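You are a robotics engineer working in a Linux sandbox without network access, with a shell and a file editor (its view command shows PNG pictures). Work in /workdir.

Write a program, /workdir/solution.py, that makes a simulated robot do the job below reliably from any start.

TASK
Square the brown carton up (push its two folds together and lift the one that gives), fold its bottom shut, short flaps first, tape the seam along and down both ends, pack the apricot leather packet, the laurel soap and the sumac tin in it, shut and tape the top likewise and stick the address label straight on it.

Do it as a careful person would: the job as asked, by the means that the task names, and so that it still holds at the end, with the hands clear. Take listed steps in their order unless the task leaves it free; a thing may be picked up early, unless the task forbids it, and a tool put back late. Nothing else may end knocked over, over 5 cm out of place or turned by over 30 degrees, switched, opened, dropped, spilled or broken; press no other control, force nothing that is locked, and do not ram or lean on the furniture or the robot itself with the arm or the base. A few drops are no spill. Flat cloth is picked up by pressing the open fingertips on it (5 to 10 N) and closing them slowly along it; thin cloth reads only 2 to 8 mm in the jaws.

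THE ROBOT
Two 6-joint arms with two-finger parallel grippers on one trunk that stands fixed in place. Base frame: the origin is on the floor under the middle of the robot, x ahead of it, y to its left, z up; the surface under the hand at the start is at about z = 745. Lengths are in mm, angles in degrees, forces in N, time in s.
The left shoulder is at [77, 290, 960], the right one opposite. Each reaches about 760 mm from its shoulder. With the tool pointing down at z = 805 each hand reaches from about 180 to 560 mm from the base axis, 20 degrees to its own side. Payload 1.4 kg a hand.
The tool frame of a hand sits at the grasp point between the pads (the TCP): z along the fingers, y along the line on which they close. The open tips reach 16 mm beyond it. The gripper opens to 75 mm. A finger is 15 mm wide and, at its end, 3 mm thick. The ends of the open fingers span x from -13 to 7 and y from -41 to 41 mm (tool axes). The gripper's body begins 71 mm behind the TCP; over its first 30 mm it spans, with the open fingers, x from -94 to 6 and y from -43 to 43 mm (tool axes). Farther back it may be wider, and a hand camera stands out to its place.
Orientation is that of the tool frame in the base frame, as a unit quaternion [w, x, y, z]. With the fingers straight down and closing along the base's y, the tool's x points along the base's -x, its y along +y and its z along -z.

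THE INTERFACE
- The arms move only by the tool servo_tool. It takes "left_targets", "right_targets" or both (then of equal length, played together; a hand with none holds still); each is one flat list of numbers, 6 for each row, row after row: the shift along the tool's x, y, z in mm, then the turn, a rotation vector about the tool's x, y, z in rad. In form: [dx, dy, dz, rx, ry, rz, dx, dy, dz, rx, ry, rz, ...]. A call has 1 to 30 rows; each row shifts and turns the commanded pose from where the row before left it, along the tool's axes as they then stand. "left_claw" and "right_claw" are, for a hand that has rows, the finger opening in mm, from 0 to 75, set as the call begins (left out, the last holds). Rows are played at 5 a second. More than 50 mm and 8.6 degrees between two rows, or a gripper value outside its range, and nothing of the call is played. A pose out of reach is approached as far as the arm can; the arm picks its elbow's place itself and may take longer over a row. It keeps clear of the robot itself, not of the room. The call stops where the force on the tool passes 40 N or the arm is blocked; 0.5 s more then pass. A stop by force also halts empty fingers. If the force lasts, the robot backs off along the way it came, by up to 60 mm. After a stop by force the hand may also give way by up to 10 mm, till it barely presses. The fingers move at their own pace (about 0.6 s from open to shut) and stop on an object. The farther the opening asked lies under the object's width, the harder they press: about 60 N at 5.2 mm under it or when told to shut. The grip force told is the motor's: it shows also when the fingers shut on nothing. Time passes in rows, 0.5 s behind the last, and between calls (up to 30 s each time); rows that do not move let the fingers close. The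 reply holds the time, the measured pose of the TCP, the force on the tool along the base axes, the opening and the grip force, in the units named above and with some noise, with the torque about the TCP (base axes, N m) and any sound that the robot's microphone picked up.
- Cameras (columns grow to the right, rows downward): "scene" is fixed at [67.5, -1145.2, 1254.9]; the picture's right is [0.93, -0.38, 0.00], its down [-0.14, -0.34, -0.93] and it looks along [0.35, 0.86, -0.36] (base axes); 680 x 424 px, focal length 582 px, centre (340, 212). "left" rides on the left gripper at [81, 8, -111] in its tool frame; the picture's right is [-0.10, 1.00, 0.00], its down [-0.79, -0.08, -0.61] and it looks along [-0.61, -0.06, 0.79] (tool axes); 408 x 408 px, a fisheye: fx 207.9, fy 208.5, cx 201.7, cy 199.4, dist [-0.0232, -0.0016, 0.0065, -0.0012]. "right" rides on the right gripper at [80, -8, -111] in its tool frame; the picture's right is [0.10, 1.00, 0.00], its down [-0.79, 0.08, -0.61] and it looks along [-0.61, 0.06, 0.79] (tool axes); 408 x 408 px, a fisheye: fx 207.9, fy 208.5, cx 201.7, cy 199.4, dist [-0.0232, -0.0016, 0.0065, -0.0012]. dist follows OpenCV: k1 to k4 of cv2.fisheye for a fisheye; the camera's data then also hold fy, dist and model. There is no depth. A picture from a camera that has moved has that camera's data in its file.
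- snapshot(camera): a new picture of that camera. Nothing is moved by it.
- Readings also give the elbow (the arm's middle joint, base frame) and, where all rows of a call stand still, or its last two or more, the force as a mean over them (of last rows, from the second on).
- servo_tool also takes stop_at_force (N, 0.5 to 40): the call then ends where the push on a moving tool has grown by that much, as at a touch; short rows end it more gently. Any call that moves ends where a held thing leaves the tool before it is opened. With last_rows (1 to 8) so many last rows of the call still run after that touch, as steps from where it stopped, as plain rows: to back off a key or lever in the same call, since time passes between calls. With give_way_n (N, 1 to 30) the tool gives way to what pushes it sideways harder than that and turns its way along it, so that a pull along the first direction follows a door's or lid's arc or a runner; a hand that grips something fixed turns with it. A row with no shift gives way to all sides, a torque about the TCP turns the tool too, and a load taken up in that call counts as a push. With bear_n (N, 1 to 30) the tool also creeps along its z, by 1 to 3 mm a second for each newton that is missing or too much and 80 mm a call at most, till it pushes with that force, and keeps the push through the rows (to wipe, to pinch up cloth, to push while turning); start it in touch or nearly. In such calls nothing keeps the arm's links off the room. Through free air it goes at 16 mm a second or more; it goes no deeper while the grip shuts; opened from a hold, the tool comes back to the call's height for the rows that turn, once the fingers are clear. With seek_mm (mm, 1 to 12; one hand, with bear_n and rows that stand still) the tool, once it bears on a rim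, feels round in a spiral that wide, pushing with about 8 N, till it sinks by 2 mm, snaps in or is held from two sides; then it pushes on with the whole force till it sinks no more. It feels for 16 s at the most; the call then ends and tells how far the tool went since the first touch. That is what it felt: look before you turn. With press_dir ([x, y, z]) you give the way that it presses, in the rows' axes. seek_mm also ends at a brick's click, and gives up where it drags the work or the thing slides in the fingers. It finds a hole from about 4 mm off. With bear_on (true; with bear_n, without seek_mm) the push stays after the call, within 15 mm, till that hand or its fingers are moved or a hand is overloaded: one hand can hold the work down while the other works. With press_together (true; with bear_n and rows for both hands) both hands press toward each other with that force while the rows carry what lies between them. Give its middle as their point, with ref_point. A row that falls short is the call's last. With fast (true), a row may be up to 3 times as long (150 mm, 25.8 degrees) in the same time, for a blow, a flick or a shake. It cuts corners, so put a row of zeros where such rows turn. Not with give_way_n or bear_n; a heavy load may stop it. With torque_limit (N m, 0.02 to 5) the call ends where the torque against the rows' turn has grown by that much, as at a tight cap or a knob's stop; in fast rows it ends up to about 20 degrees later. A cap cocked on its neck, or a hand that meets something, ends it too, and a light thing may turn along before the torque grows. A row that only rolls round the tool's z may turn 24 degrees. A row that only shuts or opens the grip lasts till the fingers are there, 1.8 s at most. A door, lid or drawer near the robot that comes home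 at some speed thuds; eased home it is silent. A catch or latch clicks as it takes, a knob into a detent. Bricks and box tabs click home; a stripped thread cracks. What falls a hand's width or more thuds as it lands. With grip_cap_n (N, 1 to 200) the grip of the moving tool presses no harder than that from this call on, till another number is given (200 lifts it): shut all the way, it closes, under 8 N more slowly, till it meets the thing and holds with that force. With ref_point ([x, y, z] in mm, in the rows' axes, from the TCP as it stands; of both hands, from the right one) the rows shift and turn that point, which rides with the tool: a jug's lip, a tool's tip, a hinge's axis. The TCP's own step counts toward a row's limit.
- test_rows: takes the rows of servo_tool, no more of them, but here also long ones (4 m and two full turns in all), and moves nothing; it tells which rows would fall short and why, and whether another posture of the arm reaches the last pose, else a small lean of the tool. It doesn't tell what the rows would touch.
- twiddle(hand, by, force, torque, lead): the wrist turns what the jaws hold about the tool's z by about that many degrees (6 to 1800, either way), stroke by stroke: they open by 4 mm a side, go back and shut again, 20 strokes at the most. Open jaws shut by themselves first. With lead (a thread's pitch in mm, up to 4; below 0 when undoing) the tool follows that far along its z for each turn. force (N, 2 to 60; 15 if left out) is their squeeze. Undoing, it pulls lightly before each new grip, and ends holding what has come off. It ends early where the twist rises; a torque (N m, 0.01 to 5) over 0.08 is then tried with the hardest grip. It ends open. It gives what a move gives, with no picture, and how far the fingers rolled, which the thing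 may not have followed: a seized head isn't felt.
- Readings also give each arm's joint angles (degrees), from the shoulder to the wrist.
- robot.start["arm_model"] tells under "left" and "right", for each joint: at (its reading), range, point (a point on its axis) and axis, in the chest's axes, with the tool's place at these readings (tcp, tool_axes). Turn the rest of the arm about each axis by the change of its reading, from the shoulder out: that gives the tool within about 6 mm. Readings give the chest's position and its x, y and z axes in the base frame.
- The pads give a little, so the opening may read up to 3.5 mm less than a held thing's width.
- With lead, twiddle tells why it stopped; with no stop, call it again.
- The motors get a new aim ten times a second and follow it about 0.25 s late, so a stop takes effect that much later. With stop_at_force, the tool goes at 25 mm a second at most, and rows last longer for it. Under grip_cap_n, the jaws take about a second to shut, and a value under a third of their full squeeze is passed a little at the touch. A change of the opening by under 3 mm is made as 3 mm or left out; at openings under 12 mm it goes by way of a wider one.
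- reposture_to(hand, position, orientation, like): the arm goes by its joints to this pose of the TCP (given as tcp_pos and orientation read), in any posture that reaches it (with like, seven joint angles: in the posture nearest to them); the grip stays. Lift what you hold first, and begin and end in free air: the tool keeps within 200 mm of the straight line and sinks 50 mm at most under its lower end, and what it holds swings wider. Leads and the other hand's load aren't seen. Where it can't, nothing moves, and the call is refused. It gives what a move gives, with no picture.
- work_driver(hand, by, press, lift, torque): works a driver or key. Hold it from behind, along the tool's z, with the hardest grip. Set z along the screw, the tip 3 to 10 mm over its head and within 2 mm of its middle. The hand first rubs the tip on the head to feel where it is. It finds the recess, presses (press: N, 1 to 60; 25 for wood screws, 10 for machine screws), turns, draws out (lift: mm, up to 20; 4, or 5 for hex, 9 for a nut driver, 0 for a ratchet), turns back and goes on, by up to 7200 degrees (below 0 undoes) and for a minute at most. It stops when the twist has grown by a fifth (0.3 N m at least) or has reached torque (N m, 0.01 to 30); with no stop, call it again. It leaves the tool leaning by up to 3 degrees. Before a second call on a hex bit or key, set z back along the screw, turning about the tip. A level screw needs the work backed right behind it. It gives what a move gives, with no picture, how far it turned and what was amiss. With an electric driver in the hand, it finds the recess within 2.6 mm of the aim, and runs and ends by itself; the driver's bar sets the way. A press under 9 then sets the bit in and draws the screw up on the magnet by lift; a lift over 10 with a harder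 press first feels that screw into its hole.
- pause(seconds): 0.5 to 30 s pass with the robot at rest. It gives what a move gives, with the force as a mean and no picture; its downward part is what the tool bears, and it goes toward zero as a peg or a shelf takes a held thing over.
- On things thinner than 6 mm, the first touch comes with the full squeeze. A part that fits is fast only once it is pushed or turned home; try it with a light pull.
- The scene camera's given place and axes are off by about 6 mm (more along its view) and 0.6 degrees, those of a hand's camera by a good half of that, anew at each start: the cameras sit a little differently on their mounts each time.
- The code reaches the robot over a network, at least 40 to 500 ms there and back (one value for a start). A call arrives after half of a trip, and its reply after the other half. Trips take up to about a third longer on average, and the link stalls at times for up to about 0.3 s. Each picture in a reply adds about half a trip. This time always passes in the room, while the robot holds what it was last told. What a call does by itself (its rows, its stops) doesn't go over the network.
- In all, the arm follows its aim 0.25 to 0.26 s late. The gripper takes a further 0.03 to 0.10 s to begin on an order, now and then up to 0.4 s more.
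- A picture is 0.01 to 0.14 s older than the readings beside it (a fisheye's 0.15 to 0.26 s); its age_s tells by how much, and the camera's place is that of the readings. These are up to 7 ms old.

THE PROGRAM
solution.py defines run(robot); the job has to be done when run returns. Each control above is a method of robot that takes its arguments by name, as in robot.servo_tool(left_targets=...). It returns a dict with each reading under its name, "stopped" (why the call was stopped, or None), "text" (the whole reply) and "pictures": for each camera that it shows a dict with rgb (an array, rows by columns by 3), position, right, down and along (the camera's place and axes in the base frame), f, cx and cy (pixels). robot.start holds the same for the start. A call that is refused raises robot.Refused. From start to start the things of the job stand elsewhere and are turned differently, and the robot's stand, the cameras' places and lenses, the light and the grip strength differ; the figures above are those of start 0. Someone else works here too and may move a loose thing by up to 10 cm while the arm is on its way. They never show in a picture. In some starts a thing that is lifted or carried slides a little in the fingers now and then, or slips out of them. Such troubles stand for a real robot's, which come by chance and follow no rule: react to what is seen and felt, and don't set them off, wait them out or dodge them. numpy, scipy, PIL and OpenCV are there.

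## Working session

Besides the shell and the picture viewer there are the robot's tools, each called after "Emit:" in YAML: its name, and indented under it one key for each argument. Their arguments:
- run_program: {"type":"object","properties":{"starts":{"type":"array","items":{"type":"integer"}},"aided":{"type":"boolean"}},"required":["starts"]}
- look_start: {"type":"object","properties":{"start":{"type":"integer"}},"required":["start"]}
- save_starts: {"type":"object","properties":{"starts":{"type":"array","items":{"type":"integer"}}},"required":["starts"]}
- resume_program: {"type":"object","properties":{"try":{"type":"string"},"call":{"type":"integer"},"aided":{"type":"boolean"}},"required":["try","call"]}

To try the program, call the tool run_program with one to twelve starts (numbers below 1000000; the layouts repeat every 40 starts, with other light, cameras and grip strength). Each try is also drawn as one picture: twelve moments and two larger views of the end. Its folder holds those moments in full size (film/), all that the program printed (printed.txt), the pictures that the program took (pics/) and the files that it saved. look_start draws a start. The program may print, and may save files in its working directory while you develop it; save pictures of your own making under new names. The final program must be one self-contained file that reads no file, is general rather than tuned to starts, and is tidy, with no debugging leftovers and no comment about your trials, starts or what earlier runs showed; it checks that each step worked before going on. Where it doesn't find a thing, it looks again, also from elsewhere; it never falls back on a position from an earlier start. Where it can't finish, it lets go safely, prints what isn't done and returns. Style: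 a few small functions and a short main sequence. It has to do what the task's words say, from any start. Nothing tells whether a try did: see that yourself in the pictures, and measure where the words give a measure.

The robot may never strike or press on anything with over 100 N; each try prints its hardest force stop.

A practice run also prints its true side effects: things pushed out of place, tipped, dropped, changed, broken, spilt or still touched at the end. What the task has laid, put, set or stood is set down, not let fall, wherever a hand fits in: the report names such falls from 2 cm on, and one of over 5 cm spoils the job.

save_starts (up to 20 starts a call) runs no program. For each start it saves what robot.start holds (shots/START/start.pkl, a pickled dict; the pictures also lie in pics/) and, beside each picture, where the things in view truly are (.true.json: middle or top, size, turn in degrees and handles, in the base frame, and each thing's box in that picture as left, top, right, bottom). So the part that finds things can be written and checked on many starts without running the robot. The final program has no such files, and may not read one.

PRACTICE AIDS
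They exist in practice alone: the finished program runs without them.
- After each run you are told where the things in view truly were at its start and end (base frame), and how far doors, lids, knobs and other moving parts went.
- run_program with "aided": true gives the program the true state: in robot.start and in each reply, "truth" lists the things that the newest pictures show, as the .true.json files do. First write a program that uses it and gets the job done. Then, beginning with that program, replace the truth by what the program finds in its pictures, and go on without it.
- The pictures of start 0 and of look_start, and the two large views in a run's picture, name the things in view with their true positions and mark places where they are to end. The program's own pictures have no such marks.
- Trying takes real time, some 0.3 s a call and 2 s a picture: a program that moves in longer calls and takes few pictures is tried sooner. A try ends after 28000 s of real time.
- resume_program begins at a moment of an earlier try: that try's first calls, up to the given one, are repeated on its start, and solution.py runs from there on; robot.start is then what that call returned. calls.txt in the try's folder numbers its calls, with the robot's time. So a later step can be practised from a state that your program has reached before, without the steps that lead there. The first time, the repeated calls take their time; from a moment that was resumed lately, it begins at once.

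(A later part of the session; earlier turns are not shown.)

```bash
cd /workdir; cat dev/dry.py | head -150; ls runs/091_start42
```

```text
"""Dry run: kinematic stand-in for the robot, to catch unreachable poses."""
import traceback,sys,pickle,json,numpy as np,os
from scipy.spatial.transform import Rotation as Rot
ns={}; exec(compile(open('/workdir/solution.py').read(),'solution','exec'),ns)
ns['calibrate']=lambda a,v:9999
ST=int(sys.argv[1])%40
_aim=ns['Arm'].aim_for
def _dry_aim(s,row):
    w,s.weight=s.weight,0; a=_aim(s,np.r_[row[:6],0,0,0,row[9:]]); s.weight=w; return a
ns['Arm'].aim_for=_dry_aim
def _truth():
    T={}
    for c in ('scene','left','right'):
        for t in json.load(open(f'/workdir/shots/{ST}/pics/000_{c}.true.json'))['things']: T[t['name']]=t
    P=lambda t,o=(0,0,0):ns['pose']([*t.get('centre',t.get('top'))[:2],745],ns['rz'](t['yaw']))@ns['pose'](o)
    return dict(carton=P(T['brown carton inside'],[0,50,0]),gun=P(T['red tape gun'],[23,7,0]) if 'red tape gun' in T else P(T['laurel soap'])@ns['pose']([0,0,0],ns['rz'](86))@ns['pose']([87,-120,0]),label=P(T['address label']),soap=P(T['laurel soap']),tin=P(T['sumac tin']),packet=P(T['apricot leather packet']))
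TR=_truth(); BOT=[]
_init=ns['Robot'].__init__
def init(s,r): _init(s,r); BOT.append(s)
ns['Robot'].__init__=init
ns['find']=lambda views,name,**k:(BOT[-1].known.get(name,TR[name]),1.2,.6)
ns['fit']=lambda views,model,spread:(np.zeros(len(spread)),.6)
ns['learn_tint']=lambda *a:None
STAND={0:(676,-86,0),1:(632,190,12),5:(688,-118,12),8:(648,-38,-6),9:(712,118,-6),11:(700,-14,12),14:(692,-62,-12),18:(672,-194,6),21:(684,118,0),33:(652,-54,6),35:(732,274,6),37:(704,162,-6)}.get(ST,(max(TR['carton'][0,3]+170,655),TR['carton'][1,3]-75,0))
ns['spot']=lambda *a,**k:(1,ns['pose']([*STAND[:2],745],ns['rz'](STAND[2])))
def sr(bot,views):
    for n,(_,th,mid,_) in ns['TRAYS'].items(): ns['note'](bot,n,bot.known[th[0]]@ns['pose'](mid))
    bot.known['edge']={1:-505,33:-520,9:-475,11:-475,35:-425,21:-376,37:-360}.get(ST,-610)
    bot.room["stand"] = [ns['block'](ns['spot']()[1] @ ns['pose']([0, 0, 0], ns['ry'](12)) @ ns['pose']([70, 0, 150]), 160, 440, 330)]
    bot.room['wall']=[ns['block'](ns['pose']([400,max(470,TR['label'][1,3]+120,TR['packet'][1,3]+60)+145,1000]),1600,200,1200),ns['block'](ns['pose']([{35:288,37:256,21:240,11:236,9:252}.get(ST,210)-400,bot.known['edge']-495,470]),800,800,800)]
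ns['survey_room']=sr
ns['handle_rim']=lambda v:np.array([[[150,100]],[[250,100]],[[250,250]],[[150,250]]],np.int32).repeat(6,0)
ns['search']=lambda views,T,parts,more=():(T,.6)
ns['lies_inside']=lambda *a:True
ns['whiteness']=lambda *a:1
ns['plan_view']=lambda views,T,xs,ys:np.ones((len(xs),len(ys),3))
ns['check_gun']=lambda bot:(np.zeros(2),None)
ns['Robot'].heard=property(lambda s:'rip snap',lambda s,v:None)
class Fake:
    def __init__(s,st):
        s.start=pickle.load(open(f'/workdir/shots/{st%40}/start.pkl','rb')); s.r=dict(s.start); s.w=dict(left=75,right=75); s.n=0
        s.K={h:ns['Arm'](s.start,h) for h in ('left','right')}
        s.T={h:s.K[h].told for h in s.K}; s.q={h:s.K[h].zero.copy() for h in s.K}
    def balls(s,h):
        F,p,d=s.K[h].chain(s.q[h]); w=s.w[h]/2
        L=[('cam',(81,8 if h=='left' else -8,-111),23),('stalk',(35,0,-118),10),('cyl',(-44,0,-130),30),('cyl',(-44,0,-100),32),('j5',(-44,0,-166),33)]
        L+=[('body',(x,y,-72),24) for x in (-18,-45,-73) for y in (-21,21)]+[('fing',(-1,k*w,10),6) for k in (-1,1)]+[('fing',(-15,k*(w+4),-22),16) for k in (-1,1)]+[('fing',(-30,k*(w+8),-48),20) for k in (-1,1)]
        B=[(n,ns['at'](F,c),r) for n,c,r in L]+[('j5m',p[4]+d[4]*10,36),('j4',p[3],38)]
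        B+=[('fore',c,34) for c in np.linspace(p[2],p[3],6)]+[('upper',c,42) for c in np.linspace(p[1],p[2],6)]
        return B
    def servo_tool(s,**a):
        r=dict(s.r,pictures={},text=''); s.n+=1; said=set()
        def say(key,*t):
            fn=[fr.name for fr in traceback.extract_stack() if fr.filename=='solution' and fr.name not in ('send','play','move','go','meet','grip','settle','call','_spy_send','<genexpr>','swing')][-1]
            if key not in said: said.add(key); print('DRY:',fn,s.n,key,*t)
        for h in s.K: s.w[h]=a.get(h+'_claw',s.w[h]); r[h+"_grip_width"]=s.K[h].width=max(s.w[h],3)
        if a.get('grip_cap_n')==30 and sys._getframe(1) and any(fr.name=='pick' for fr in traceback.extract_stack()):
            for h in s.K:
                if h+'_claw' in a: s.w[h]=r[h+"_grip_width"]=s.K[h].width=48
        if a.get('right_claw')==0 and any(fr.name=='grip_gun' for fr in traceback.extract_stack()): s.w['right']=r["right_grip_width"]=s.K['right'].width=22
        rows={h:np.reshape(a[h+'_targets'],(-1,6)) for h in s.K if h+'_targets' in a}
        for i in range(len(next(iter(rows.values())))):
            for h in rows:
                row=rows[h][i]
                assert np.linalg.norm(row[:3])<50 and np.linalg.norm(row[3:])<np.radians(8.6),row
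                s.T[h]=s.T[h]@ns['pose'](row[:3],Rot.from_rotvec(row[3:]).as_matrix())
                s.q[h],e=s.K[h].ik(s.T[h],s.q[h])
                if e>6: say('short '+h,s.T[h][:3,3],s.q[h],round(e))
            B={h:s.balls(h) for h in s.K}
            for h in rows:
                for n,c,rad in B[h]:
                    if n not in ('upper','fore') and np.hypot(max(c[0]-165,0),max(c[2]-885,0))<rad: say('body '+h+' '+n,c.round(),s.T[h][:3,3].round())
                    if n!='fing' and c[2]-rad<735: say('table '+h+' '+n,c.round())
            for h in rows:
                cen,rr=s.K[h].balls(s.q[h])
                for name in BOT[-1].room:
                    if name in ('table','trunk','carton','packet','soap','tin','gun') and (name in ('table','trunk','carton') or s.w[h]>45) or name in getattr(BOT[-1],'skip',()): continue
                    d=(BOT[-1].spaces(cen,[n for n in BOT[-1].room if n!=name])-rr).min()
                    if d<(-8 if 'tray' in name else 0): say('room '+h+' '+name,round(d),s.T[h][:3,3].round())
            g=min((np.linalg.norm(c-c2)-r1-r2,n,n2) for n,c,r1 in B['left'] for n2,c2,r2 in B['right'])
            if g[0]<12: say('arms '+g[1]+'-'+g[2],round(g[0]),s.T['left'][:3,3].round(),s.T['right'][:3,3].round())
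        for h in s.K:
            x,y,z,w=Rot.from_matrix(s.T[h][:3,:3]).as_quat()
            r[h+'_tcp_pos']=s.T[h][:3,3].copy(); r[h+'_orientation']=[w,x,y,z]; r[h+'_joint angles']=np.insert(s.q[h],2,0)
        s.r=r; return r
    def snapshot(s,camera): s.n+=1; return dict(pictures={camera:s.start['pictures'][camera]},text='',stopped=None,truth=[])
    Refused=KeyError
    def reposture_to(s,**a): s.n+=1; return s.r
    def pause(s,seconds): s.n+=1; return s.r
ns['KNOWN'].update({k:dict(centre=[478,-118,756],now=0) for k in ('brown carton back wall','brown carton left wall')})
for c in ('scene','left','right'):
    for t in json.load(open(f'/workdir/shots/{int(sys.argv[1])%40}/pics/000_{c}.true.json'))['things']: ns['KNOWN'][t['name']]=t
f=Fake(int(sys.argv[1]))
_r=ns['restore']
def restore(robot,path):
    g,st=_r(robot,path); BOT.append(g)
    for h,a in g.arm.items(): a.sent=a.order(a.row());f.T[h]=a.sent;f.q[h]=a.motors;f.w[h]=a.width;f.n=g.robot.n
    return g,st
ns['restore']=restore
_send=ns['Robot'].send
def send(bot,steps,options):
    n=len(next(iter(steps.values()))); worst=99
    if any(r[0][6:9].any() for p in steps.values() for r in p[-1:]):
        for i in range(n):
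            c={h:a.hull(_aim(a,steps[h][i][0] if h in steps else a.row())) for h,a in bot.arm.items()}
            worst=min(worst,(np.linalg.norm(c['left'][0][0][:,None]-c['right'][0][0],axis=-1)-c['left'][1][:,None]-c['right'][1]).min())
        if worst<6: print('DRY:',[fr.name for fr in traceback.extract_stack() if fr.filename=='solution' and fr.name not in ('send','play','move','go','meet','grip','settle','call','_spy_send','<genexpr>','swing','press','roll')][-1],f.n,'arms cmd',round(worst))
    return _send(bot,steps,options)
ns['Robot'].send=send
os.chdir('/tmp'); ns['run'](f)
calls.txt
ck_0_survey.pkl
ck_10_lay_on_end.pkl
ck_11_set_upright.pkl
ck_12_pack.pkl
ck_13_fold_short.pkl
ck_14_fold_long.pkl
ck_15_tape.pkl
ck_16_stick_label.pkl
ck_17_put_gun.pkl
ck_18_push_carton_aside.pkl
ck_19_return_gun.pkl
ck_1_make_room.pkl
ck_20_return_trays.pkl
ck_2_rack_gun.pkl
ck_3_hook_flap.pkl
ck_4_lift_wall.pkl
ck_5_push_folds.pkl
ck_6_stand_up.pkl
ck_7_fold_short.pkl
ck_8_fold_long.pkl
ck_9_tape.pkl
dev.txt
film.png
fits.pkl
printed.txt
solution.py
```

Emit:
run_program:
  starts: [1000,1001,1002,1003,1004,1005,1006,1007,1008,1009,1010,1011]

```text
start 1000: the program ran to its end; ended at 1832 s after 775 calls; force stops 0; side effects: none; picture: runs/092_start1000/film.png
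truly, at the start (base frame, mm): apricot leather packet middle [465.0, 384.0, 760.0], turned -177.0 degrees; brown carton inside top [351.0, -27.0, 823.0], turned -79.0 degrees; laurel soap middle [343.0, -368.0, 766.0], turned -74.0 degrees; sumac tin middle [440.0, -346.0, 763.0], turned -78.0 degrees; address label middle [473.0, 246.0, 825.0], turned -177.0 degrees; brown carton back bottom flap middle [337.0, -183.0, 756.0], turned to 0.0 degrees (shut 90.0, open 0.0); brown carton right bottom flap middle [348.0, -216.0, 749.0], turned to -0.0 degrees (shut 90.0, open 0.0); brown carton front bottom flap middle [308.0, -36.0, 747.0], turned to 0.0 degrees (shut 90.0, open 0.0); brown carton back wall middle [429.0, -164.0, 756.0], turned to 178.0 degrees (shut 90.0, open 0.0); brown carton left bottom flap middle [305.0, 0.0, 753.0], turned to 0.0 degrees (shut 90.0, open 0.0); label feeder middle [475.0, 213.0, 787.0], turned -177.0 degrees; brown carton right wall middle [436.0, -199.0, 749.0], turned to 2.0 degrees (shut 90.0, open 0.0); brown carton left wall middle [393.0, 17.0, 753.0], turned to 2.0 degrees (shut 90.0, open 0.0); brown carton left top flap middle [481.0, 35.0, 753.0], turned to 0.0 degrees (shut 90.0, open 0.0); brown carton back top flap middle [521.0, -146.0, 756.0], turned to 0.0 degrees (shut 90.0, open 0.0); brown carton right top flap middle [524.0, -181.0, 749.0], turned to -0.0 degrees (shut 90.0, open 0.0)
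truly, at the end (base frame, mm): brown carton middle [466.0, -110.0, 802.0], turned -165.0 degrees; address label middle [427.0, 0.0, 861.0], turned 106.0 degrees; red tape gun middle [426.0, -483.0, 779.0], turned 10.0 degrees; tape gun tray middle [424.0, -436.0, 751.0], turned -78.0 degrees; label tray middle [471.0, 289.0, 751.0], turned -177.0 degrees; label feeder middle [476.0, 213.0, 787.0], turned -177.0 degrees; balcony door left sash middle [589.0, 541.0, 1107.0], slid to 0.0 (shut 0.0, open 600.0); brown carton front top flap middle [456.0, -73.0, 858.0], turned to 90.5 degrees (shut 90.0, open 0.0); brown carton right top flap middle [371.0, -54.0, 851.0], turned to 94.7 degrees (shut 90.0, open 0.0); brown carton right wall middle [335.0, -65.0, 802.0], turned to 87.5 degrees (shut 90.0, open 0.0); brown carton back top flap middle [430.0, 0.0, 858.0], turned to 90.4 degrees (shut 90.0, open 0.0); brown carton left top flap middle [515.0, -19.0, 849.0], turned to 97.9 degrees (shut 90.0, open 0.0); brown carton back wall middle [420.0, 37.0, 802.0], turned to 92.5 degrees (shut 90.0, open 0.0); brown carton left wall middle [551.0, -8.0, 802.0], turned to 87.5 degrees (shut 90.0, open 0.0)
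truly, parts that move: brown carton back bottom flap turns from 90 (shut) to 0 (open) degrees: 0 at the start, -58.9 to 90.6 on the way, 90 at the end; brown carton right bottom flap turns from 90 (shut) to 0 (open) degrees: -0 at the start, -0 to 162 on the way, 89.7 at the end; brown carton front bottom flap turns from 90 (shut) to 0 (open) degrees: 0 at the start, 0 to 90.4 on the way, 90 at the end; brown carton back wall turns from 90 (shut) to 0 (open) degrees: 178 at the start, 45 to 178 on the way, 92.5 at the end; brown carton left bottom flap turns from 90 (shut) to 0 (open) degrees: 0 at the start, 0 to 154 on the way, 89.7 at the end; brown carton right wall turns from 90 (shut) to 0 (open) degrees: 2 at the start, 2 to 135 on the way, 87.5 at the end; brown carton left wall turns from 90 (shut) to 0 (open) degrees: 2 at the start, 2 to 135 on the way, 87.5 at the end; brown carton left top flap turns from 90 (shut) to 0 (open) degrees: 0 at the start, -3.1 to 161 on the way, 97.9 at the end
Done.

start 1001: the program ran to its end; ended at 2127 s after 783 calls; force stops 0; side effects: none; picture: runs/092_start1001/film.png
truly, at the start (base frame, mm): apricot leather packet middle [505.0, 384.0, 760.0], turned 69.0 degrees; brown carton inside top [400.0, 102.0, 823.0], turned -90.0 degrees; laurel soap middle [369.0, -213.0, 766.0], turned -82.0 degrees; sumac tin middle [468.0, -204.0, 763.0], turned -86.0 degrees; address label middle [376.0, 433.0, 825.0], turned 69.0 degrees; brown carton left bottom flap middle [360.0, 137.0, 753.0], turned to 0.0 degrees (shut 90.0, open 0.0); brown carton back bottom flap middle [356.0, -48.0, 756.0], turned to 0.0 degrees (shut 90.0, open 0.0); brown carton front bottom flap middle [356.0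, 102.0, 747.0], turned to 0.0 degrees (shut 90.0, open 0.0); brown carton right bottom flap middle [360.0, -83.0, 749.0], turned to -0.0 degrees (shut 90.0, open 0.0); brown carton left wall middle [450.0, 137.0, 753.0], turned to 2.0 degrees (shut 90.0, open 0.0); brown carton back wall middle [450.0, -48.0, 756.0], turned to 178.0 degrees (shut 90.0, open 0.0); brown carton right wall middle [450.0, -83.0, 749.0], turned to 2.0 degrees (shut 90.0, open 0.0); label feeder middle [345.0, 445.0, 787.0], turned 69.0 degrees; brown carton left top flap middle [540.0, 137.0, 753.0], turned to 0.0 degrees (shut 90.0, open 0.0); label tray middle [416.0, 418.0, 751.0], turned 69.0 degrees; brown carton back top flap middle [544.0, -48.0, 756.0], turned to 0.0 degrees (shut 90.0, open 0.0)
truly, at the end (base frame, mm): brown carton middle [448.0, -98.0, 802.0], turned -167.0 degrees; address label middle [418.0, 14.0, 861.0], turned -79.0 degrees; label feeder middle [345.0, 445.0, 787.0], turned 69.0 degrees; red tape gun middle [430.0, -337.0, 779.0], turned 0.0 degrees; label tray middle [416.0, 418.0, 751.0], turned 69.0 degrees; tape gun tray middle [434.0, -290.0, 751.0], turned -87.0 degrees; brown carton front top flap middle [439.0, -61.0, 858.0], turned to 90.5 degrees (shut 90.0, open 0.0); balcony door left sash middle [589.0, 641.0, 1107.0], slid to 0.0 (shut 0.0, open 600.0); brown carton back wall middle [407.0, 50.0, 802.0], turned to 92.5 degrees (shut 90.0, open 0.0); brown carton right top flap middle [355.0, -40.0, 850.0], turned to 96.0 degrees (shut 90.0, open 0.0); brown carton back top flap middle [415.0, 13.0, 858.0], turned to 90.5 degrees (shut 90.0, open 0.0); brown carton right wall middle [319.0, -50.0, 802.0], turned to 87.5 degrees (shut 90.0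, open 0.0); brown carton left top flap middle [500.0, -8.0, 848.0], turned to 99.4 degrees (shut 90.0, open 0.0); brown carton left wall middle [536.0, 2.0, 802.0], turned to 87.5 degrees (shut 90.0, open 0.0); carton leaflet middle [748.0, 156.0, 878.0], turned -78.0 degrees
truly, parts that move: brown carton left bottom flap turns from 90 (shut) to 0 (open) degrees: 0 at the start, 0 to 154.2 on the way, 89.7 at the end; brown carton back bottom flap turns from 90 (shut) to 0 (open) degrees: 0 at the start, -58.5 to 90.6 on the way, 90 at the end; brown carton front bottom flap turns from 90 (shut) to 0 (open) degrees: 0 at the start, 0 to 90.5 on the way, 90 at the end; brown carton right bottom flap turns from 90 (shut) to 0 (open) degrees: -0 at the start, -0.1 to 161.8 on the way, 89.7 at the end; brown carton left wall turns from 90 (shut) to 0 (open) degrees: 2 at the start, 2 to 135 on the way, 87.5 at the end; brown carton back wall turns from 90 (shut) to 0 (open) degrees: 178 at the start, 45 to 178 on the way, 92.5 at the end; brown carton right wall turns from 90 (shut) to 0 (open) degrees: 2 at the start, 2 to 135 on the way, 87.5 at the end; brown carton left top flap turns from 90 (shut) to 0 (open) degrees: 0 at the start, -2.8 to 163.2 on the way, 99.4 at the end
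Done.

start 1002: the program ran to its end; ended at 1977 s after 753 calls; force stops 0; side effects: none; picture: runs/092_start1002/film.png
truly, at the start (base frame, mm): apricot leather packet middle [303.0, 278.0, 760.0], turned -106.0 degrees; brown carton inside top [369.0, -52.0, 823.0], turned -91.0 degrees; laurel soap middle [296.0, -395.0, 766.0], turned -81.0 degrees; sumac tin middle [396.0, -386.0, 763.0], turned -85.0 degrees; address label middle [436.0, 240.0, 825.0], turned -106.0 degrees; brown carton left bottom flap middle [329.0, -16.0, 753.0], turned to 0.0 degrees (shut 90.0, open 0.0); brown carton front bottom flap middle [324.0, -51.0, 747.0], turned to 0.0 degrees (shut 90.0, open 0.0); brown carton back bottom flap middle [321.0, -201.0, 756.0], turned to 0.0 degrees (shut 90.0, open 0.0); brown carton right bottom flap middle [324.0, -236.0, 749.0], turned to -0.0 degrees (shut 90.0, open 0.0); brown carton back wall middle [415.0, -203.0, 756.0], turned to 178.0 degrees (shut 90.0, open 0.0); brown carton left wall middle [419.0, -18.0, 753.0], turned to 2.0 degrees (shut 90.0, open 0.0); brown carton right wall middle [414.0, -239.0, 749.0], turned to 2.0 degrees (shut 90.0, open 0.0); brown carton back top flap middle [508.0, -206.0, 756.0], turned to 0.0 degrees (shut 90.0, open 0.0); brown carton right top flap middle [504.0, -241.0, 749.0], turned to -0.0 degrees (shut 90.0, open 0.0); brown carton left top flap middle [509.0, -21.0, 753.0], turned to 0.0 degrees (shut 90.0, open 0.0); label feeder middle [468.0, 231.0, 787.0], turned -106.0 degrees
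truly, at the end (base frame, mm): brown carton middle [475.0, -111.0, 802.0], turned -161.0 degrees; address label middle [431.0, -1.0, 861.0], turned -72.0 degrees; balcony door left sash middle [539.0, 541.0, 1107.0], slid to 0.0 (shut 0.0, open 600.0); red tape gun middle [369.0, -520.0, 779.0], turned 5.0 degrees; tape gun tray middle [368.0, -473.0, 751.0], turned -86.0 degrees; label feeder middle [468.0, 231.0, 787.0], turned -106.0 degrees; label tray middle [395.0, 252.0, 751.0], turned -106.0 degrees; brown carton front top flap middle [463.0, -74.0, 858.0], turned to 90.5 degrees (shut 90.0, open 0.0); brown carton right top flap middle [377.0, -61.0, 850.0], turned to 95.9 degrees (shut 90.0, open 0.0); brown carton right wall middle [342.0, -75.0, 802.0], turned to 87.5 degrees (shut 90.0, open 0.0); brown carton back top flap middle [432.0, -3.0, 858.0], turned to 90.5 degrees (shut 90.0, open 0.0); brown carton back wall middle [420.0, 33.0, 802.0], turned to 92.5 degrees (shut 90.0, open 0.0); brown carton left top flap middle [519.0, -16.0, 847.0], turned to 100.4 degrees (shut 90.0, open 0.0); brown carton left wall middle [554.0, -3.0, 802.0], turned to 87.5 degrees (shut 90.0, open 0.0)
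truly, parts that move: brown carton left bottom flap turns from 90 (shut) to 0 (open) degrees: 0 at the start, 0 to 155 on the way, 89.7 at the end; brown carton front bottom flap turns from 90 (shut) to 0 (open) degrees: 0 at the start, 0 to 90.4 on the way, 90 at the end; brown carton back bottom flap turns from 90 (shut) to 0 (open) degrees: 0 at the start, -60.6 to 90.5 on the way, 90 at the end; brown carton right bottom flap turns from 90 (shut) to 0 (open) degrees: -0 at the start, -0 to 161.3 on the way, 89.7 at the end; brown carton back wall turns from 90 (shut) to 0 (open) degrees: 178 at the start, 45 to 178 on the way, 92.5 at the end; brown carton left wall turns from 90 (shut) to 0 (open) degrees: 2 at the start, 2 to 135 on the way, 87.5 at the end; brown carton right wall turns from 90 (shut) to 0 (open) degrees: 2 at the start, 2 to 135 on the way, 87.5 at the end; brown carton back top flap turns from 90 (shut) to 0 (open) degrees: 0 at the start, -7.9 to 90.5 on the way, 90.5 at the end
the tin is not between the fingers
Done.

start 1003: the program ran to its end; ended at 1802 s after 786 calls; force stops 0; side effects: none; picture: runs/092_start1003/film.png
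truly, at the start (base frame, mm): apricot leather packet middle [493.0, 368.0, 760.0], turned -177.0 degrees; brown carton inside top [376.0, 0.0, 823.0], turned -106.0 degrees; laurel soap middle [368.0, -363.0, 766.0], turned -93.0 degrees; sumac tin middle [467.0, -374.0, 763.0], turned -97.0 degrees; address label middle [500.0, 230.0, 825.0], turned -177.0 degrees; brown carton back bottom flap middle [293.0, -133.0, 756.0], turned to 0.0 degrees (shut 90.0, open 0.0); brown carton right bottom flap middle [287.0, -167.0, 749.0], turned to -0.0 degrees (shut 90.0, open 0.0); brown carton back wall middle [383.0, -158.0, 756.0], turned to 178.0 degrees (shut 90.0, open 0.0); brown carton left bottom flap middle [347.0, 44.0, 753.0], turned to 0.0 degrees (shut 90.0, open 0.0); brown carton right wall middle [374.0, -192.0, 749.0], turned to 2.0 degrees (shut 90.0, open 0.0); brown carton front bottom flap middle [334.0, 12.0, 747.0], turned to 0.0 degrees (shut 90.0, open 0.0); label feeder middle [502.0, 197.0, 787.0], turned -177.0 degrees; brown carton left wall middle [433.0, 20.0, 753.0], turned to 2.0 degrees (shut 90.0, open 0.0); brown carton back top flap middle [474.0, -183.0, 756.0], turned to 0.0 degrees (shut 90.0, open 0.0); brown carton right top flap middle [461.0, -216.0, 749.0], turned to -0.0 degrees (shut 90.0, open 0.0); label tray middle [498.0, 273.0, 751.0], turned -177.0 degrees
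truly, at the end (base frame, mm): brown carton middle [476.0, -127.0, 802.0], turned -164.0 degrees; address label middle [434.0, -18.0, 860.0], turned 106.0 degrees; red tape gun middle [405.0, -501.0, 779.0], turned -7.0 degrees; tape gun tray middle [415.0, -453.0, 751.0], turned -97.0 degrees; balcony door left sash middle [589.0, 541.0, 1107.0], slid to 0.0 (shut 0.0, open 600.0); label tray middle [499.0, 273.0, 751.0], turned -177.0 degrees; label feeder middle [503.0, 197.0, 787.0], turned -177.0 degrees; brown carton front top flap middle [466.0, -90.0, 858.0], turned to 90.5 degrees (shut 90.0, open 0.0); brown carton right top flap middle [381.0, -73.0, 851.0], turned to 94.8 degrees (shut 90.0, open 0.0); brown carton right wall middle [345.0, -84.0, 802.0], turned to 87.5 degrees (shut 90.0, open 0.0); brown carton back top flap middle [439.0, -18.0, 858.0], turned to 90.4 degrees (shut 90.0, open 0.0); brown carton left top flap middle [524.0, -35.0, 848.0], turned to 99.0 degrees (shut 90.0, open 0.0); brown carton back wall middle [428.0, 19.0, 802.0], turned to 92.5 degrees (shut 90.0, open 0.0); brown carton left wall middle [560.0, -23.0, 802.0], turned to 87.5 degrees (shut 90.0, open 0.0)
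truly, parts that move: brown carton back bottom flap turns from 90 (shut) to 0 (open) degrees: 0 at the start, -60.2 to 90.6 on the way, 90 at the end; brown carton right bottom flap turns from 90 (shut) to 0 (open) degrees: -0 at the start, -0.1 to 165 on the way, 89.7 at the end; brown carton back wall turns from 90 (shut) to 0 (open) degrees: 178 at the start, 45 to 178 on the way, 92.5 at the end; brown carton left bottom flap turns from 90 (shut) to 0 (open) degrees: 0 at the start, 0 to 154.8 on the way, 89.7 at the end; brown carton right wall turns from 90 (shut) to 0 (open) degrees: 2 at the start, 2 to 135 on the way, 87.5 at the end; brown carton front bottom flap turns from 90 (shut) to 0 (open) degrees: 0 at the start, 0 to 90.4 on the way, 90 at the end; brown carton left wall turns from 90 (shut) to 0 (open) degrees: 2 at the start, 2 to 135 on the way, 87.5 at the end; brown carton back top flap turns from 90 (shut) to 0 (open) degrees: 0 at the start, -8.3 to 90.4 on the way, 90.4 at the end
Done.

start 1004: the program ran to its end; ended at 1956 s after 735 calls; force stops 0; side effects: none; picture: runs/092_start1004/film.png
truly, at the start (base frame, mm): apricot leather packet middle [354.0, 259.0, 760.0], turned -79.0 degrees; brown carton inside top [401.0, -6.0, 823.0], turned -103.0 degrees; laurel soap middle [389.0, -330.0, 766.0], turned -92.0 degrees; sumac tin middle [488.0, -339.0, 763.0], turned -96.0 degrees; address label middle [490.0, 286.0, 825.0], turned -79.0 degrees; brown carton back bottom flap middle [325.0, -142.0, 756.0], turned to 0.0 degrees (shut 90.0, open 0.0); brown carton right bottom flap middle [321.0, -177.0, 749.0], turned to -0.0 degrees (shut 90.0, open 0.0); brown carton back wall middle [416.0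, -163.0, 756.0], turned to 178.0 degrees (shut 90.0, open 0.0); brown carton left bottom flap middle [370.0, 38.0, 753.0], turned to 0.0 degrees (shut 90.0, open 0.0); brown carton right wall middle [408.0, -197.0, 749.0], turned to 2.0 degrees (shut 90.0, open 0.0); brown carton front bottom flap middle [358.0, 4.0, 747.0], turned to 0.0 degrees (shut 90.0, open 0.0); brown carton back top flap middle [508.0, -184.0, 756.0], turned to 0.0 degrees (shut 90.0, open 0.0); brown carton right top flap middle [496.0, -217.0, 749.0], turned to -0.0 degrees (shut 90.0, open 0.0); brown carton left wall middle [457.0, 18.0, 753.0], turned to 2.0 degrees (shut 90.0, open 0.0); label tray middle [448.0, 277.0, 751.0], turned -79.0 degrees; brown carton left top flap middle [545.0, -2.0, 753.0], turned to 0.0 degrees (shut 90.0, open 0.0)
truly, at the end (base frame, mm): brown carton middle [448.0, -133.0, 802.0], turned -164.0 degrees; address label middle [409.0, -22.0, 861.0], turned -76.0 degrees; red tape gun middle [438.0, -465.0, 779.0], turned -6.0 degrees; label feeder middle [522.0, 292.0, 787.0], turned -79.0 degrees; tape gun tray middle [445.0, -420.0, 751.0], turned -96.0 degrees; label tray middle [448.0, 277.0, 751.0], turned -79.0 degrees; balcony door left sash middle [589.0, 541.0, 1107.0], slid to 0.0 (shut 0.0, open 600.0); brown carton front top flap middle [438.0, -96.0, 858.0], turned to 90.5 degrees (shut 90.0, open 0.0); brown carton right top flap middle [352.0, -79.0, 849.0], turned to 98.5 degrees (shut 90.0, open 0.0); brown carton right wall middle [316.0, -91.0, 802.0], turned to 87.5 degrees (shut 90.0, open 0.0); brown carton back top flap middle [410.0, -24.0, 858.0], turned to 90.5 degrees (shut 90.0, open 0.0); brown carton left top flap middle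 [495.0, -41.0, 848.0], turned to 98.7 degrees (shut 90.0, open 0.0); brown carton back wall middle [399.0, 13.0, 802.0], turned to 92.5 degrees (shut 90.0, open 0.0); brown carton left wall middle [531.0, -28.0, 802.0], turned to 87.5 degrees (shut 90.0, open 0.0); pane tray middle [500.0, -403.0, 595.0], turned -90.0 degrees
truly, parts that move: brown carton back bottom flap turns from 90 (shut) to 0 (open) degrees: 0 at the start, -61.4 to 90.5 on the way, 90 at the end; brown carton right bottom flap turns from 90 (shut) to 0 (open) degrees: -0 at the start, -0 to 158.5 on the way, 89.7 at the end; brown carton back wall turns from 90 (shut) to 0 (open) degrees: 178 at the start, 45 to 178 on the way, 92.5 at the end; brown carton left bottom flap turns from 90 (shut) to 0 (open) degrees: 0 at the start, 0 to 155.4 on the way, 89.7 at the end; brown carton right wall turns from 90 (shut) to 0 (open) degrees: 2 at the start, 2 to 135 on the way, 87.5 at the end; brown carton front bottom flap turns from 90 (shut) to 0 (open) degrees: 0 at the start, 0 to 90.5 on the way, 90 at the end; brown carton back top flap turns from 90 (shut) to 0 (open) degrees: 0 at the start, -7.4 to 90.5 on the way, 90.5 at the end; brown carton right top flap turns from 90 (shut) to 0 (open) degrees: -0 at the start, -1.5 to 161.8 on the way, 98.5 at the end
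Done.

start 1005: the program ran to its end; ended at 1736 s after 735 calls; force stops 0; side effects: none; picture: runs/092_start1005/film.png
truly, at the start (base frame, mm): apricot leather packet middle [489.0, 293.0, 760.0], turned -98.0 degrees; brown carton inside top [400.0, -54.0, 823.0], turned -82.0 degrees; laurel soap middle [362.0, -362.0, 766.0], turned -88.0 degrees; sumac tin middle [462.0, -364.0, 763.0], turned -92.0 degrees; address label middle [625.0, 275.0, 825.0], turned -98.0 degrees; brown carton back bottom flap middle [377.0, -209.0, 756.0], turned to 0.0 degrees (shut 90.0, open 0.0); brown carton front bottom flap middle [357.0, -60.0, 747.0], turned to 0.0 degrees (shut 90.0, open 0.0); brown carton left bottom flap middle [356.0, -25.0, 753.0], turned to 0.0 degrees (shut 90.0, open 0.0); brown carton right bottom flap middle [386.0, -243.0, 749.0], turned to -0.0 degrees (shut 90.0, open 0.0); brown carton back wall middle [470.0, -196.0, 756.0], turned to 178.0 degrees (shut 90.0, open 0.0); brown carton left wall middle [445.0, -12.0, 753.0], turned to 2.0 degrees (shut 90.0, open 0.0); brown carton right wall middle [475.0, -231.0, 749.0], turned to 2.0 degrees (shut 90.0, open 0.0); brown carton back top flap middle [563.0, -183.0, 756.0], turned to 0.0 degrees (shut 90.0, open 0.0); brown carton front top flap middle [542.0, -34.0, 747.0], turned to 0.0 degrees (shut 90.0, open 0.0); brown carton left top flap middle [534.0, 0.0, 753.0], turned to 0.0 degrees (shut 90.0, open 0.0); brown carton right top flap middle [564.0, -218.0, 749.0], turned to -0.0 degrees (shut 90.0, open 0.0)
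truly, at the end (base frame, mm): brown carton middle [474.0, -139.0, 802.0], turned -167.0 degrees; address label middle [446.0, -29.0, 861.0], turned -74.0 degrees; red tape gun middle [421.0, -497.0, 779.0], turned -3.0 degrees; tape gun tray middle [423.0, -448.0, 751.0], turned -92.0 degrees; balcony door left sash middle [589.0, 541.0, 1107.0], slid to 0.0 (shut 0.0, open 600.0); brown carton front top flap middle [465.0, -102.0, 858.0], turned to 90.5 degrees (shut 90.0, open 0.0); label tray middle [583.0, 280.0, 751.0], turned -98.0 degrees; brown carton right top flap middle [381.0, -81.0, 850.0], turned to 96.0 degrees (shut 90.0, open 0.0); brown carton right wall middle [344.0, -91.0, 802.0], turned to 87.5 degrees (shut 90.0, open 0.0); label feeder middle [658.0, 270.0, 787.0], turned -98.0 degrees; brown carton back top flap middle [442.0, -28.0, 858.0], turned to 90.5 degrees (shut 90.0, open 0.0); brown carton left top flap middle [526.0, -50.0, 848.0], turned to 98.8 degrees (shut 90.0, open 0.0); brown carton back wall middle [433.0, 9.0, 802.0], turned to 92.5 degrees (shut 90.0, open 0.0); brown carton left wall middle [562.0, -40.0, 802.0], turned to 87.5 degrees (shut 90.0, open 0.0)
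truly, parts that move: brown carton back bottom flap turns from 90 (shut) to 0 (open) degrees: 0 at the start, -58.7 to 90.5 on the way, 90 at the end; brown carton front bottom flap turns from 90 (shut) to 0 (open) degrees: 0 at the start, 0 to 90.5 on the way, 90 at the end; brown carton left bottom flap turns from 90 (shut) to 0 (open) degrees: 0 at the start, 0 to 156.4 on the way, 89.7 at the end; brown carton right bottom flap turns from 90 (shut) to 0 (open) degrees: -0 at the start, -0 to 159.3 on the way, 89.7 at the end; brown carton back wall turns from 90 (shut) to 0 (open) degrees: 178 at the start, 45 to 178 on the way, 92.5 at the end; brown carton left wall turns from 90 (shut) to 0 (open) degrees: 2 at the start, 2 to 135 on the way, 87.5 at the end; brown carton right wall turns from 90 (shut) to 0 (open) degrees: 2 at the start, 2 to 135 on the way, 87.5 at the end; brown carton back top flap turns from 90 (shut) to 0 (open) degrees: 0 at the start, -7.7 to 90.5 on the way, 90.5 at the end
Done.

start 1006: the program ran to its end; ended at 1937 s after 774 calls; force stops 0; side effects: none; picture: runs/092_start1006/film.png
truly, at the start (base frame, mm): brown carton middle [375.0, -68.0, 747.0], turned -107.0 degrees; apricot leather packet middle [455.0, 277.0, 760.0], turned -80.0 degrees; brown carton inside top [328.0, -54.0, 823.0], turned -107.0 degrees; laurel soap middle [295.0, -411.0, 766.0], turned -86.0 degrees; sumac tin middle [395.0, -409.0, 763.0], turned -90.0 degrees; address label middle [591.0, 300.0, 825.0], turned -80.0 degrees; brown carton back bottom flap middle [242.0, -185.0, 756.0], turned to 0.0 degrees (shut 90.0, open 0.0); brown carton back wall middle [332.0, -211.0, 756.0], turned to 178.0 degrees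 (shut 90.0, open 0.0); balcony door left sash middle [539.0, 541.0, 1107.0], slid to 0.0 (shut 0.0, open 600.0); brown carton back top flap middle [422.0, -238.0, 756.0], turned to 0.0 degrees (shut 90.0, open 0.0); brown carton front bottom flap middle [285.0, -41.0, 747.0], turned to 0.0 degrees (shut 90.0, open 0.0); brown carton left bottom flap middle [299.0, -8.0, 753.0], turned to 0.0 degrees (shut 90.0, open 0.0); brown carton left wall middle [385.0, -34.0, 753.0], turned to 2.0 degrees (shut 90.0, open 0.0); brown carton front top flap middle [465.0, -95.0, 747.0], turned to 0.0 degrees (shut 90.0, open 0.0); brown carton left top flap middle [472.0, -60.0, 753.0], turned to 0.0 degrees (shut 90.0, open 0.0); label tray middle [549.0, 293.0, 751.0], turned -80.0 degrees
truly, at the end (base frame, mm): brown carton middle [460.0, -129.0, 802.0], turned -163.0 degrees; address label middle [421.0, -22.0, 860.0], turned -73.0 degrees; balcony door left sash middle [539.0, 541.0, 1107.0], slid to 0.0 (shut 0.0, open 600.0); red tape gun middle [358.0, -539.0, 779.0], turned 0.0 degrees; tape gun tray middle [365.0, -495.0, 751.0], turned -91.0 degrees; label tray middle [549.0, 293.0, 751.0], turned -80.0 degrees; brown carton front top flap middle [449.0, -93.0, 858.0], turned to 90.4 degrees (shut 90.0, open 0.0); brown carton right top flap middle [363.0, -78.0, 849.0], turned to 97.2 degrees (shut 90.0, open 0.0); label feeder middle [624.0, 306.0, 787.0], turned -80.0 degrees; brown carton right wall middle [327.0, -90.0, 802.0], turned to 87.5 degrees (shut 90.0, open 0.0); brown carton back top flap middle [419.0, -21.0, 858.0], turned to 90.5 degrees (shut 90.0, open 0.0); brown carton left top flap middle [505.0, -36.0, 849.0], turned to 97.0 degrees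 (shut 90.0, open 0.0); brown carton back wall middle [408.0, 15.0, 802.0], turned to 92.5 degrees (shut 90.0, open 0.0); brown carton left wall middle [541.0, -24.0, 802.0], turned to 87.5 degrees (shut 90.0, open 0.0)
truly, parts that move: brown carton back bottom flap turns from 90 (shut) to 0 (open) degrees: 0 at the start, -58.4 to 90.5 on the way, 90 at the end; brown carton back wall turns from 90 (shut) to 0 (open) degrees: 178 at the start, 45 to 178 on the way, 92.5 at the end; balcony door left sash slides from 0 (shut) to 600 (open) mm: 0 at the start, 0 to 0 on the way, 0 at the end; brown carton back top flap turns from 90 (shut) to 0 (open) degrees: 0 at the start, -7.8 to 90.5 on the way, 90.5 at the end; brown carton front bottom flap turns from 90 (shut) to 0 (open) degrees: 0 at the start, 0 to 90.5 on the way, 90 at the end; brown carton left bottom flap turns from 90 (shut) to 0 (open) degrees: 0 at the start, 0 to 160.8 on the way, 89.7 at the end; brown carton left wall turns from 90 (shut) to 0 (open) degrees: 2 at the start, 2 to 135 on the way, 87.5 at the end; brown carton front top flap turns from 90 (shut) to 0 (open) degrees: 0 at the start, -1.1 to 90.5 on the way, 90.4 at the end
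what the right hand held has slipped out
the soap is not between the fingers
Done.

start 1007: the program ran to its end; ended at 1864 s after 800 calls; force stops 0; side effects: none; picture: runs/092_start1007/film.png
truly, at the start (base frame, mm): apricot leather packet middle [354.0, 422.0, 760.0], turned 172.0 degrees; brown carton inside top [398.0, -18.0, 823.0], turned -90.0 degrees; laurel soap middle [422.0, -321.0, 766.0], turned -85.0 degrees; sumac tin middle [522.0, -317.0, 763.0], turned -89.0 degrees; address label middle [335.0, 285.0, 825.0], turned 172.0 degrees; label feeder middle [331.0, 253.0, 787.0], turned 172.0 degrees; brown carton back bottom flap middle [354.0, -168.0, 756.0], turned to 0.0 degrees (shut 90.0, open 0.0); brown carton back wall middle [448.0, -167.0, 756.0], turned to 178.0 degrees (shut 90.0, open 0.0); brown carton left bottom flap middle [357.0, 17.0, 753.0], turned to 0.0 degrees (shut 90.0, open 0.0); brown carton front bottom flap middle [353.0, -18.0, 747.0], turned to 0.0 degrees (shut 90.0, open 0.0); label tray middle [341.0, 328.0, 751.0], turned 172.0 degrees; brown carton left wall middle [447.0, 18.0, 753.0], turned to 2.0 degrees (shut 90.0, open 0.0); brown carton back top flap middle [542.0, -167.0, 756.0], turned to 0.0 degrees (shut 90.0, open 0.0); brown carton left top flap middle [537.0, 18.0, 753.0], turned to 0.0 degrees (shut 90.0, open 0.0); tape gun tray middle [488.0, -403.0, 751.0], turned -89.0 degrees; red tape gun middle [488.0, -447.0, 779.0], turned 1.0 degrees
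truly, at the end (base frame, mm): brown carton middle [486.0, -132.0, 802.0], turned -167.0 degrees; address label middle [451.0, -20.0, 860.0], turned 105.0 degrees; label feeder middle [332.0, 252.0, 787.0], turned 171.0 degrees; label tray middle [344.0, 327.0, 751.0], turned 171.0 degrees; red tape gun middle [489.0, -450.0, 779.0], turned 0.0 degrees; tape gun tray middle [489.0, -403.0, 751.0], turned -89.0 degrees; brown carton front top flap middle [478.0, -94.0, 858.0], turned to 90.4 degrees (shut 90.0, open 0.0); balcony door left sash middle [589.0, 591.0, 1107.0], slid to 0.0 (shut 0.0, open 600.0); brown carton right top flap middle [393.0, -73.0, 851.0], turned to 94.9 degrees (shut 90.0, open 0.0); brown carton right wall middle [357.0, -83.0, 802.0], turned to 87.4 degrees (shut 90.0, open 0.0); brown carton back top flap middle [454.0, -21.0, 858.0], turned to 90.4 degrees (shut 90.0, open 0.0); brown carton left top flap middle [538.0, -42.0, 849.0], turned to 97.2 degrees (shut 90.0, open 0.0); brown carton back wall middle [445.0, 16.0, 802.0], turned to 92.6 degrees (shut 90.0, open 0.0); brown carton left wall middle [574.0, -32.0, 802.0], turned to 87.4 degrees (shut 90.0, open 0.0)
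truly, parts that move: brown carton back bottom flap turns from 90 (shut) to 0 (open) degrees: 0 at the start, -58.6 to 90.6 on the way, 90 at the end; brown carton back wall turns from 90 (shut) to 0 (open) degrees: 178 at the start, 45 to 178 on the way, 92.6 at the end; brown carton left bottom flap turns from 90 (shut) to 0 (open) degrees: 0 at the start, 0 to 152.6 on the way, 89.7 at the end; brown carton front bottom flap turns from 90 (shut) to 0 (open) degrees: 0 at the start, -0.7 to 90.4 on the way, 90 at the end; brown carton left wall turns from 90 (shut) to 0 (open) degrees: 2 at the start, 2 to 135 on the way, 87.4 at the end; brown carton back top flap turns from 90 (shut) to 0 (open) degrees: 0 at the start, -8.3 to 90.4 on the way, 90.4 at the end; brown carton left top flap turns from 90 (shut) to 0 (open) degrees: 0 at the start, -3.4 to 159.9 on the way, 97.2 at the end; brown carton front top flap turns from 90 (shut) to 0 (open) degrees: 0 at the start, -0.8 to 90.5 on the way, 90.4 at the end
hook_flap: the fingers do not get under the flap
what the left hand held has slipped out
Done.

start 1008: the program ran to its end; ended at 1879 s after 791 calls; force stops 0; side effects: none; picture: runs/092_start1008/film.png
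truly, at the start (base frame, mm): apricot leather packet middle [429.0, 305.0, 760.0], turned 84.0 degrees; brown carton inside top [348.0, -10.0, 823.0], turned -77.0 degrees; laurel soap middle [475.0, -489.0, 766.0], turned 117.0 degrees; sumac tin middle [383.0, -529.0, 763.0], turned 113.0 degrees; address label middle [291.0, 319.0, 825.0], turned 84.0 degrees; brown carton back bottom flap middle [340.0, -166.0, 756.0], turned to 0.0 degrees (shut 90.0, open 0.0); brown carton left bottom flap middle [301.0, 15.0, 753.0], turned to 0.0 degrees (shut 90.0, open 0.0); brown carton right bottom flap middle [352.0, -199.0, 749.0], turned to -0.0 degrees (shut 90.0, open 0.0); brown carton front bottom flap middle [305.0, -20.0, 747.0], turned to 0.0 degrees (shut 90.0, open 0.0); brown carton left wall middle [388.0, 36.0, 753.0], turned to 2.0 degrees (shut 90.0, open 0.0); brown carton back wall middle [431.0, -144.0, 756.0], turned to 178.0 degrees (shut 90.0, open 0.0); brown carton right wall middle [439.0, -178.0, 749.0], turned to 2.0 degrees (shut 90.0, open 0.0); brown carton left top flap middle [476.0, 57.0, 753.0], turned to 0.0 degrees (shut 90.0, open 0.0); label feeder middle [259.0, 322.0, 787.0], turned 84.0 degrees; red tape gun middle [367.0, -395.0, 779.0], turned -157.0 degrees; brown carton back top flap middle [522.0, -122.0, 756.0], turned to 0.0 degrees (shut 90.0, open 0.0)
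truly, at the end (base frame, mm): brown carton middle [477.0, -126.0, 802.0], turned -167.0 degrees; address label middle [442.0, -14.0, 860.0], turned -77.0 degrees; red tape gun middle [367.0, -395.0, 779.0], turned -158.0 degrees; label feeder middle [259.0, 322.0, 787.0], turned 84.0 degrees; balcony door left sash middle [539.0, 541.0, 1107.0], slid to 0.0 (shut 0.0, open 600.0); tape gun tray middle [383.0, -437.0, 751.0], turned 113.0 degrees; label tray middle [334.0, 314.0, 751.0], turned 84.0 degrees; brown carton front top flap middle [468.0, -89.0, 858.0], turned to 90.4 degrees (shut 90.0, open 0.0); brown carton right top flap middle [384.0, -68.0, 848.0], turned to 99.1 degrees (shut 90.0, open 0.0); brown carton right wall middle [347.0, -78.0, 802.0], turned to 87.4 degrees (shut 90.0, open 0.0); brown carton back top flap middle [444.0, -15.0, 858.0], turned to 90.5 degrees (shut 90.0, open 0.0); brown carton front bottom flap middle [468.0, -89.0, 747.0], turned to 90.0 degrees (shut 90.0, open 0.0); brown carton left top flap middle [529.0, -37.0, 850.0], turned to 96.4 degrees (shut 90.0, open 0.0); brown carton back wall middle [436.0, 22.0, 802.0], turned to 92.6 degrees (shut 90.0, open 0.0); brown carton left wall middle [565.0, -27.0, 802.0], turned to 87.4 degrees (shut 90.0, open 0.0)
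truly, parts that move: brown carton back bottom flap turns from 90 (shut) to 0 (open) degrees: 0 at the start, -60 to 90.5 on the way, 90 at the end; brown carton left bottom flap turns from 90 (shut) to 0 (open) degrees: 0 at the start, 0 to 155.1 on the way, 89.7 at the end; brown carton right bottom flap turns from 90 (shut) to 0 (open) degrees: -0 at the start, -0 to 159.4 on the way, 89.7 at the end; brown carton front bottom flap turns from 90 (shut) to 0 (open) degrees: 0 at the start, 0 to 90.4 on the way, 90 at the end; brown carton left wall turns from 90 (shut) to 0 (open) degrees: 2 at the start, 2 to 135 on the way, 87.4 at the end; brown carton back wall turns from 90 (shut) to 0 (open) degrees: 178 at the start, 45 to 178 on the way, 92.6 at the end; brown carton right wall turns from 90 (shut) to 0 (open) degrees: 2 at the start, 2 to 135 on the way, 87.4 at the end; brown carton left top flap turns from 90 (shut) to 0 (open) degrees: 0 at the start, -3.6 to 158.6 on the way, 96.4 at the end
Done.

start 1009: the program ran to its end; ended at 1931 s after 858 calls; force stops 0; side effects: none; picture: runs/092_start1009/film.png
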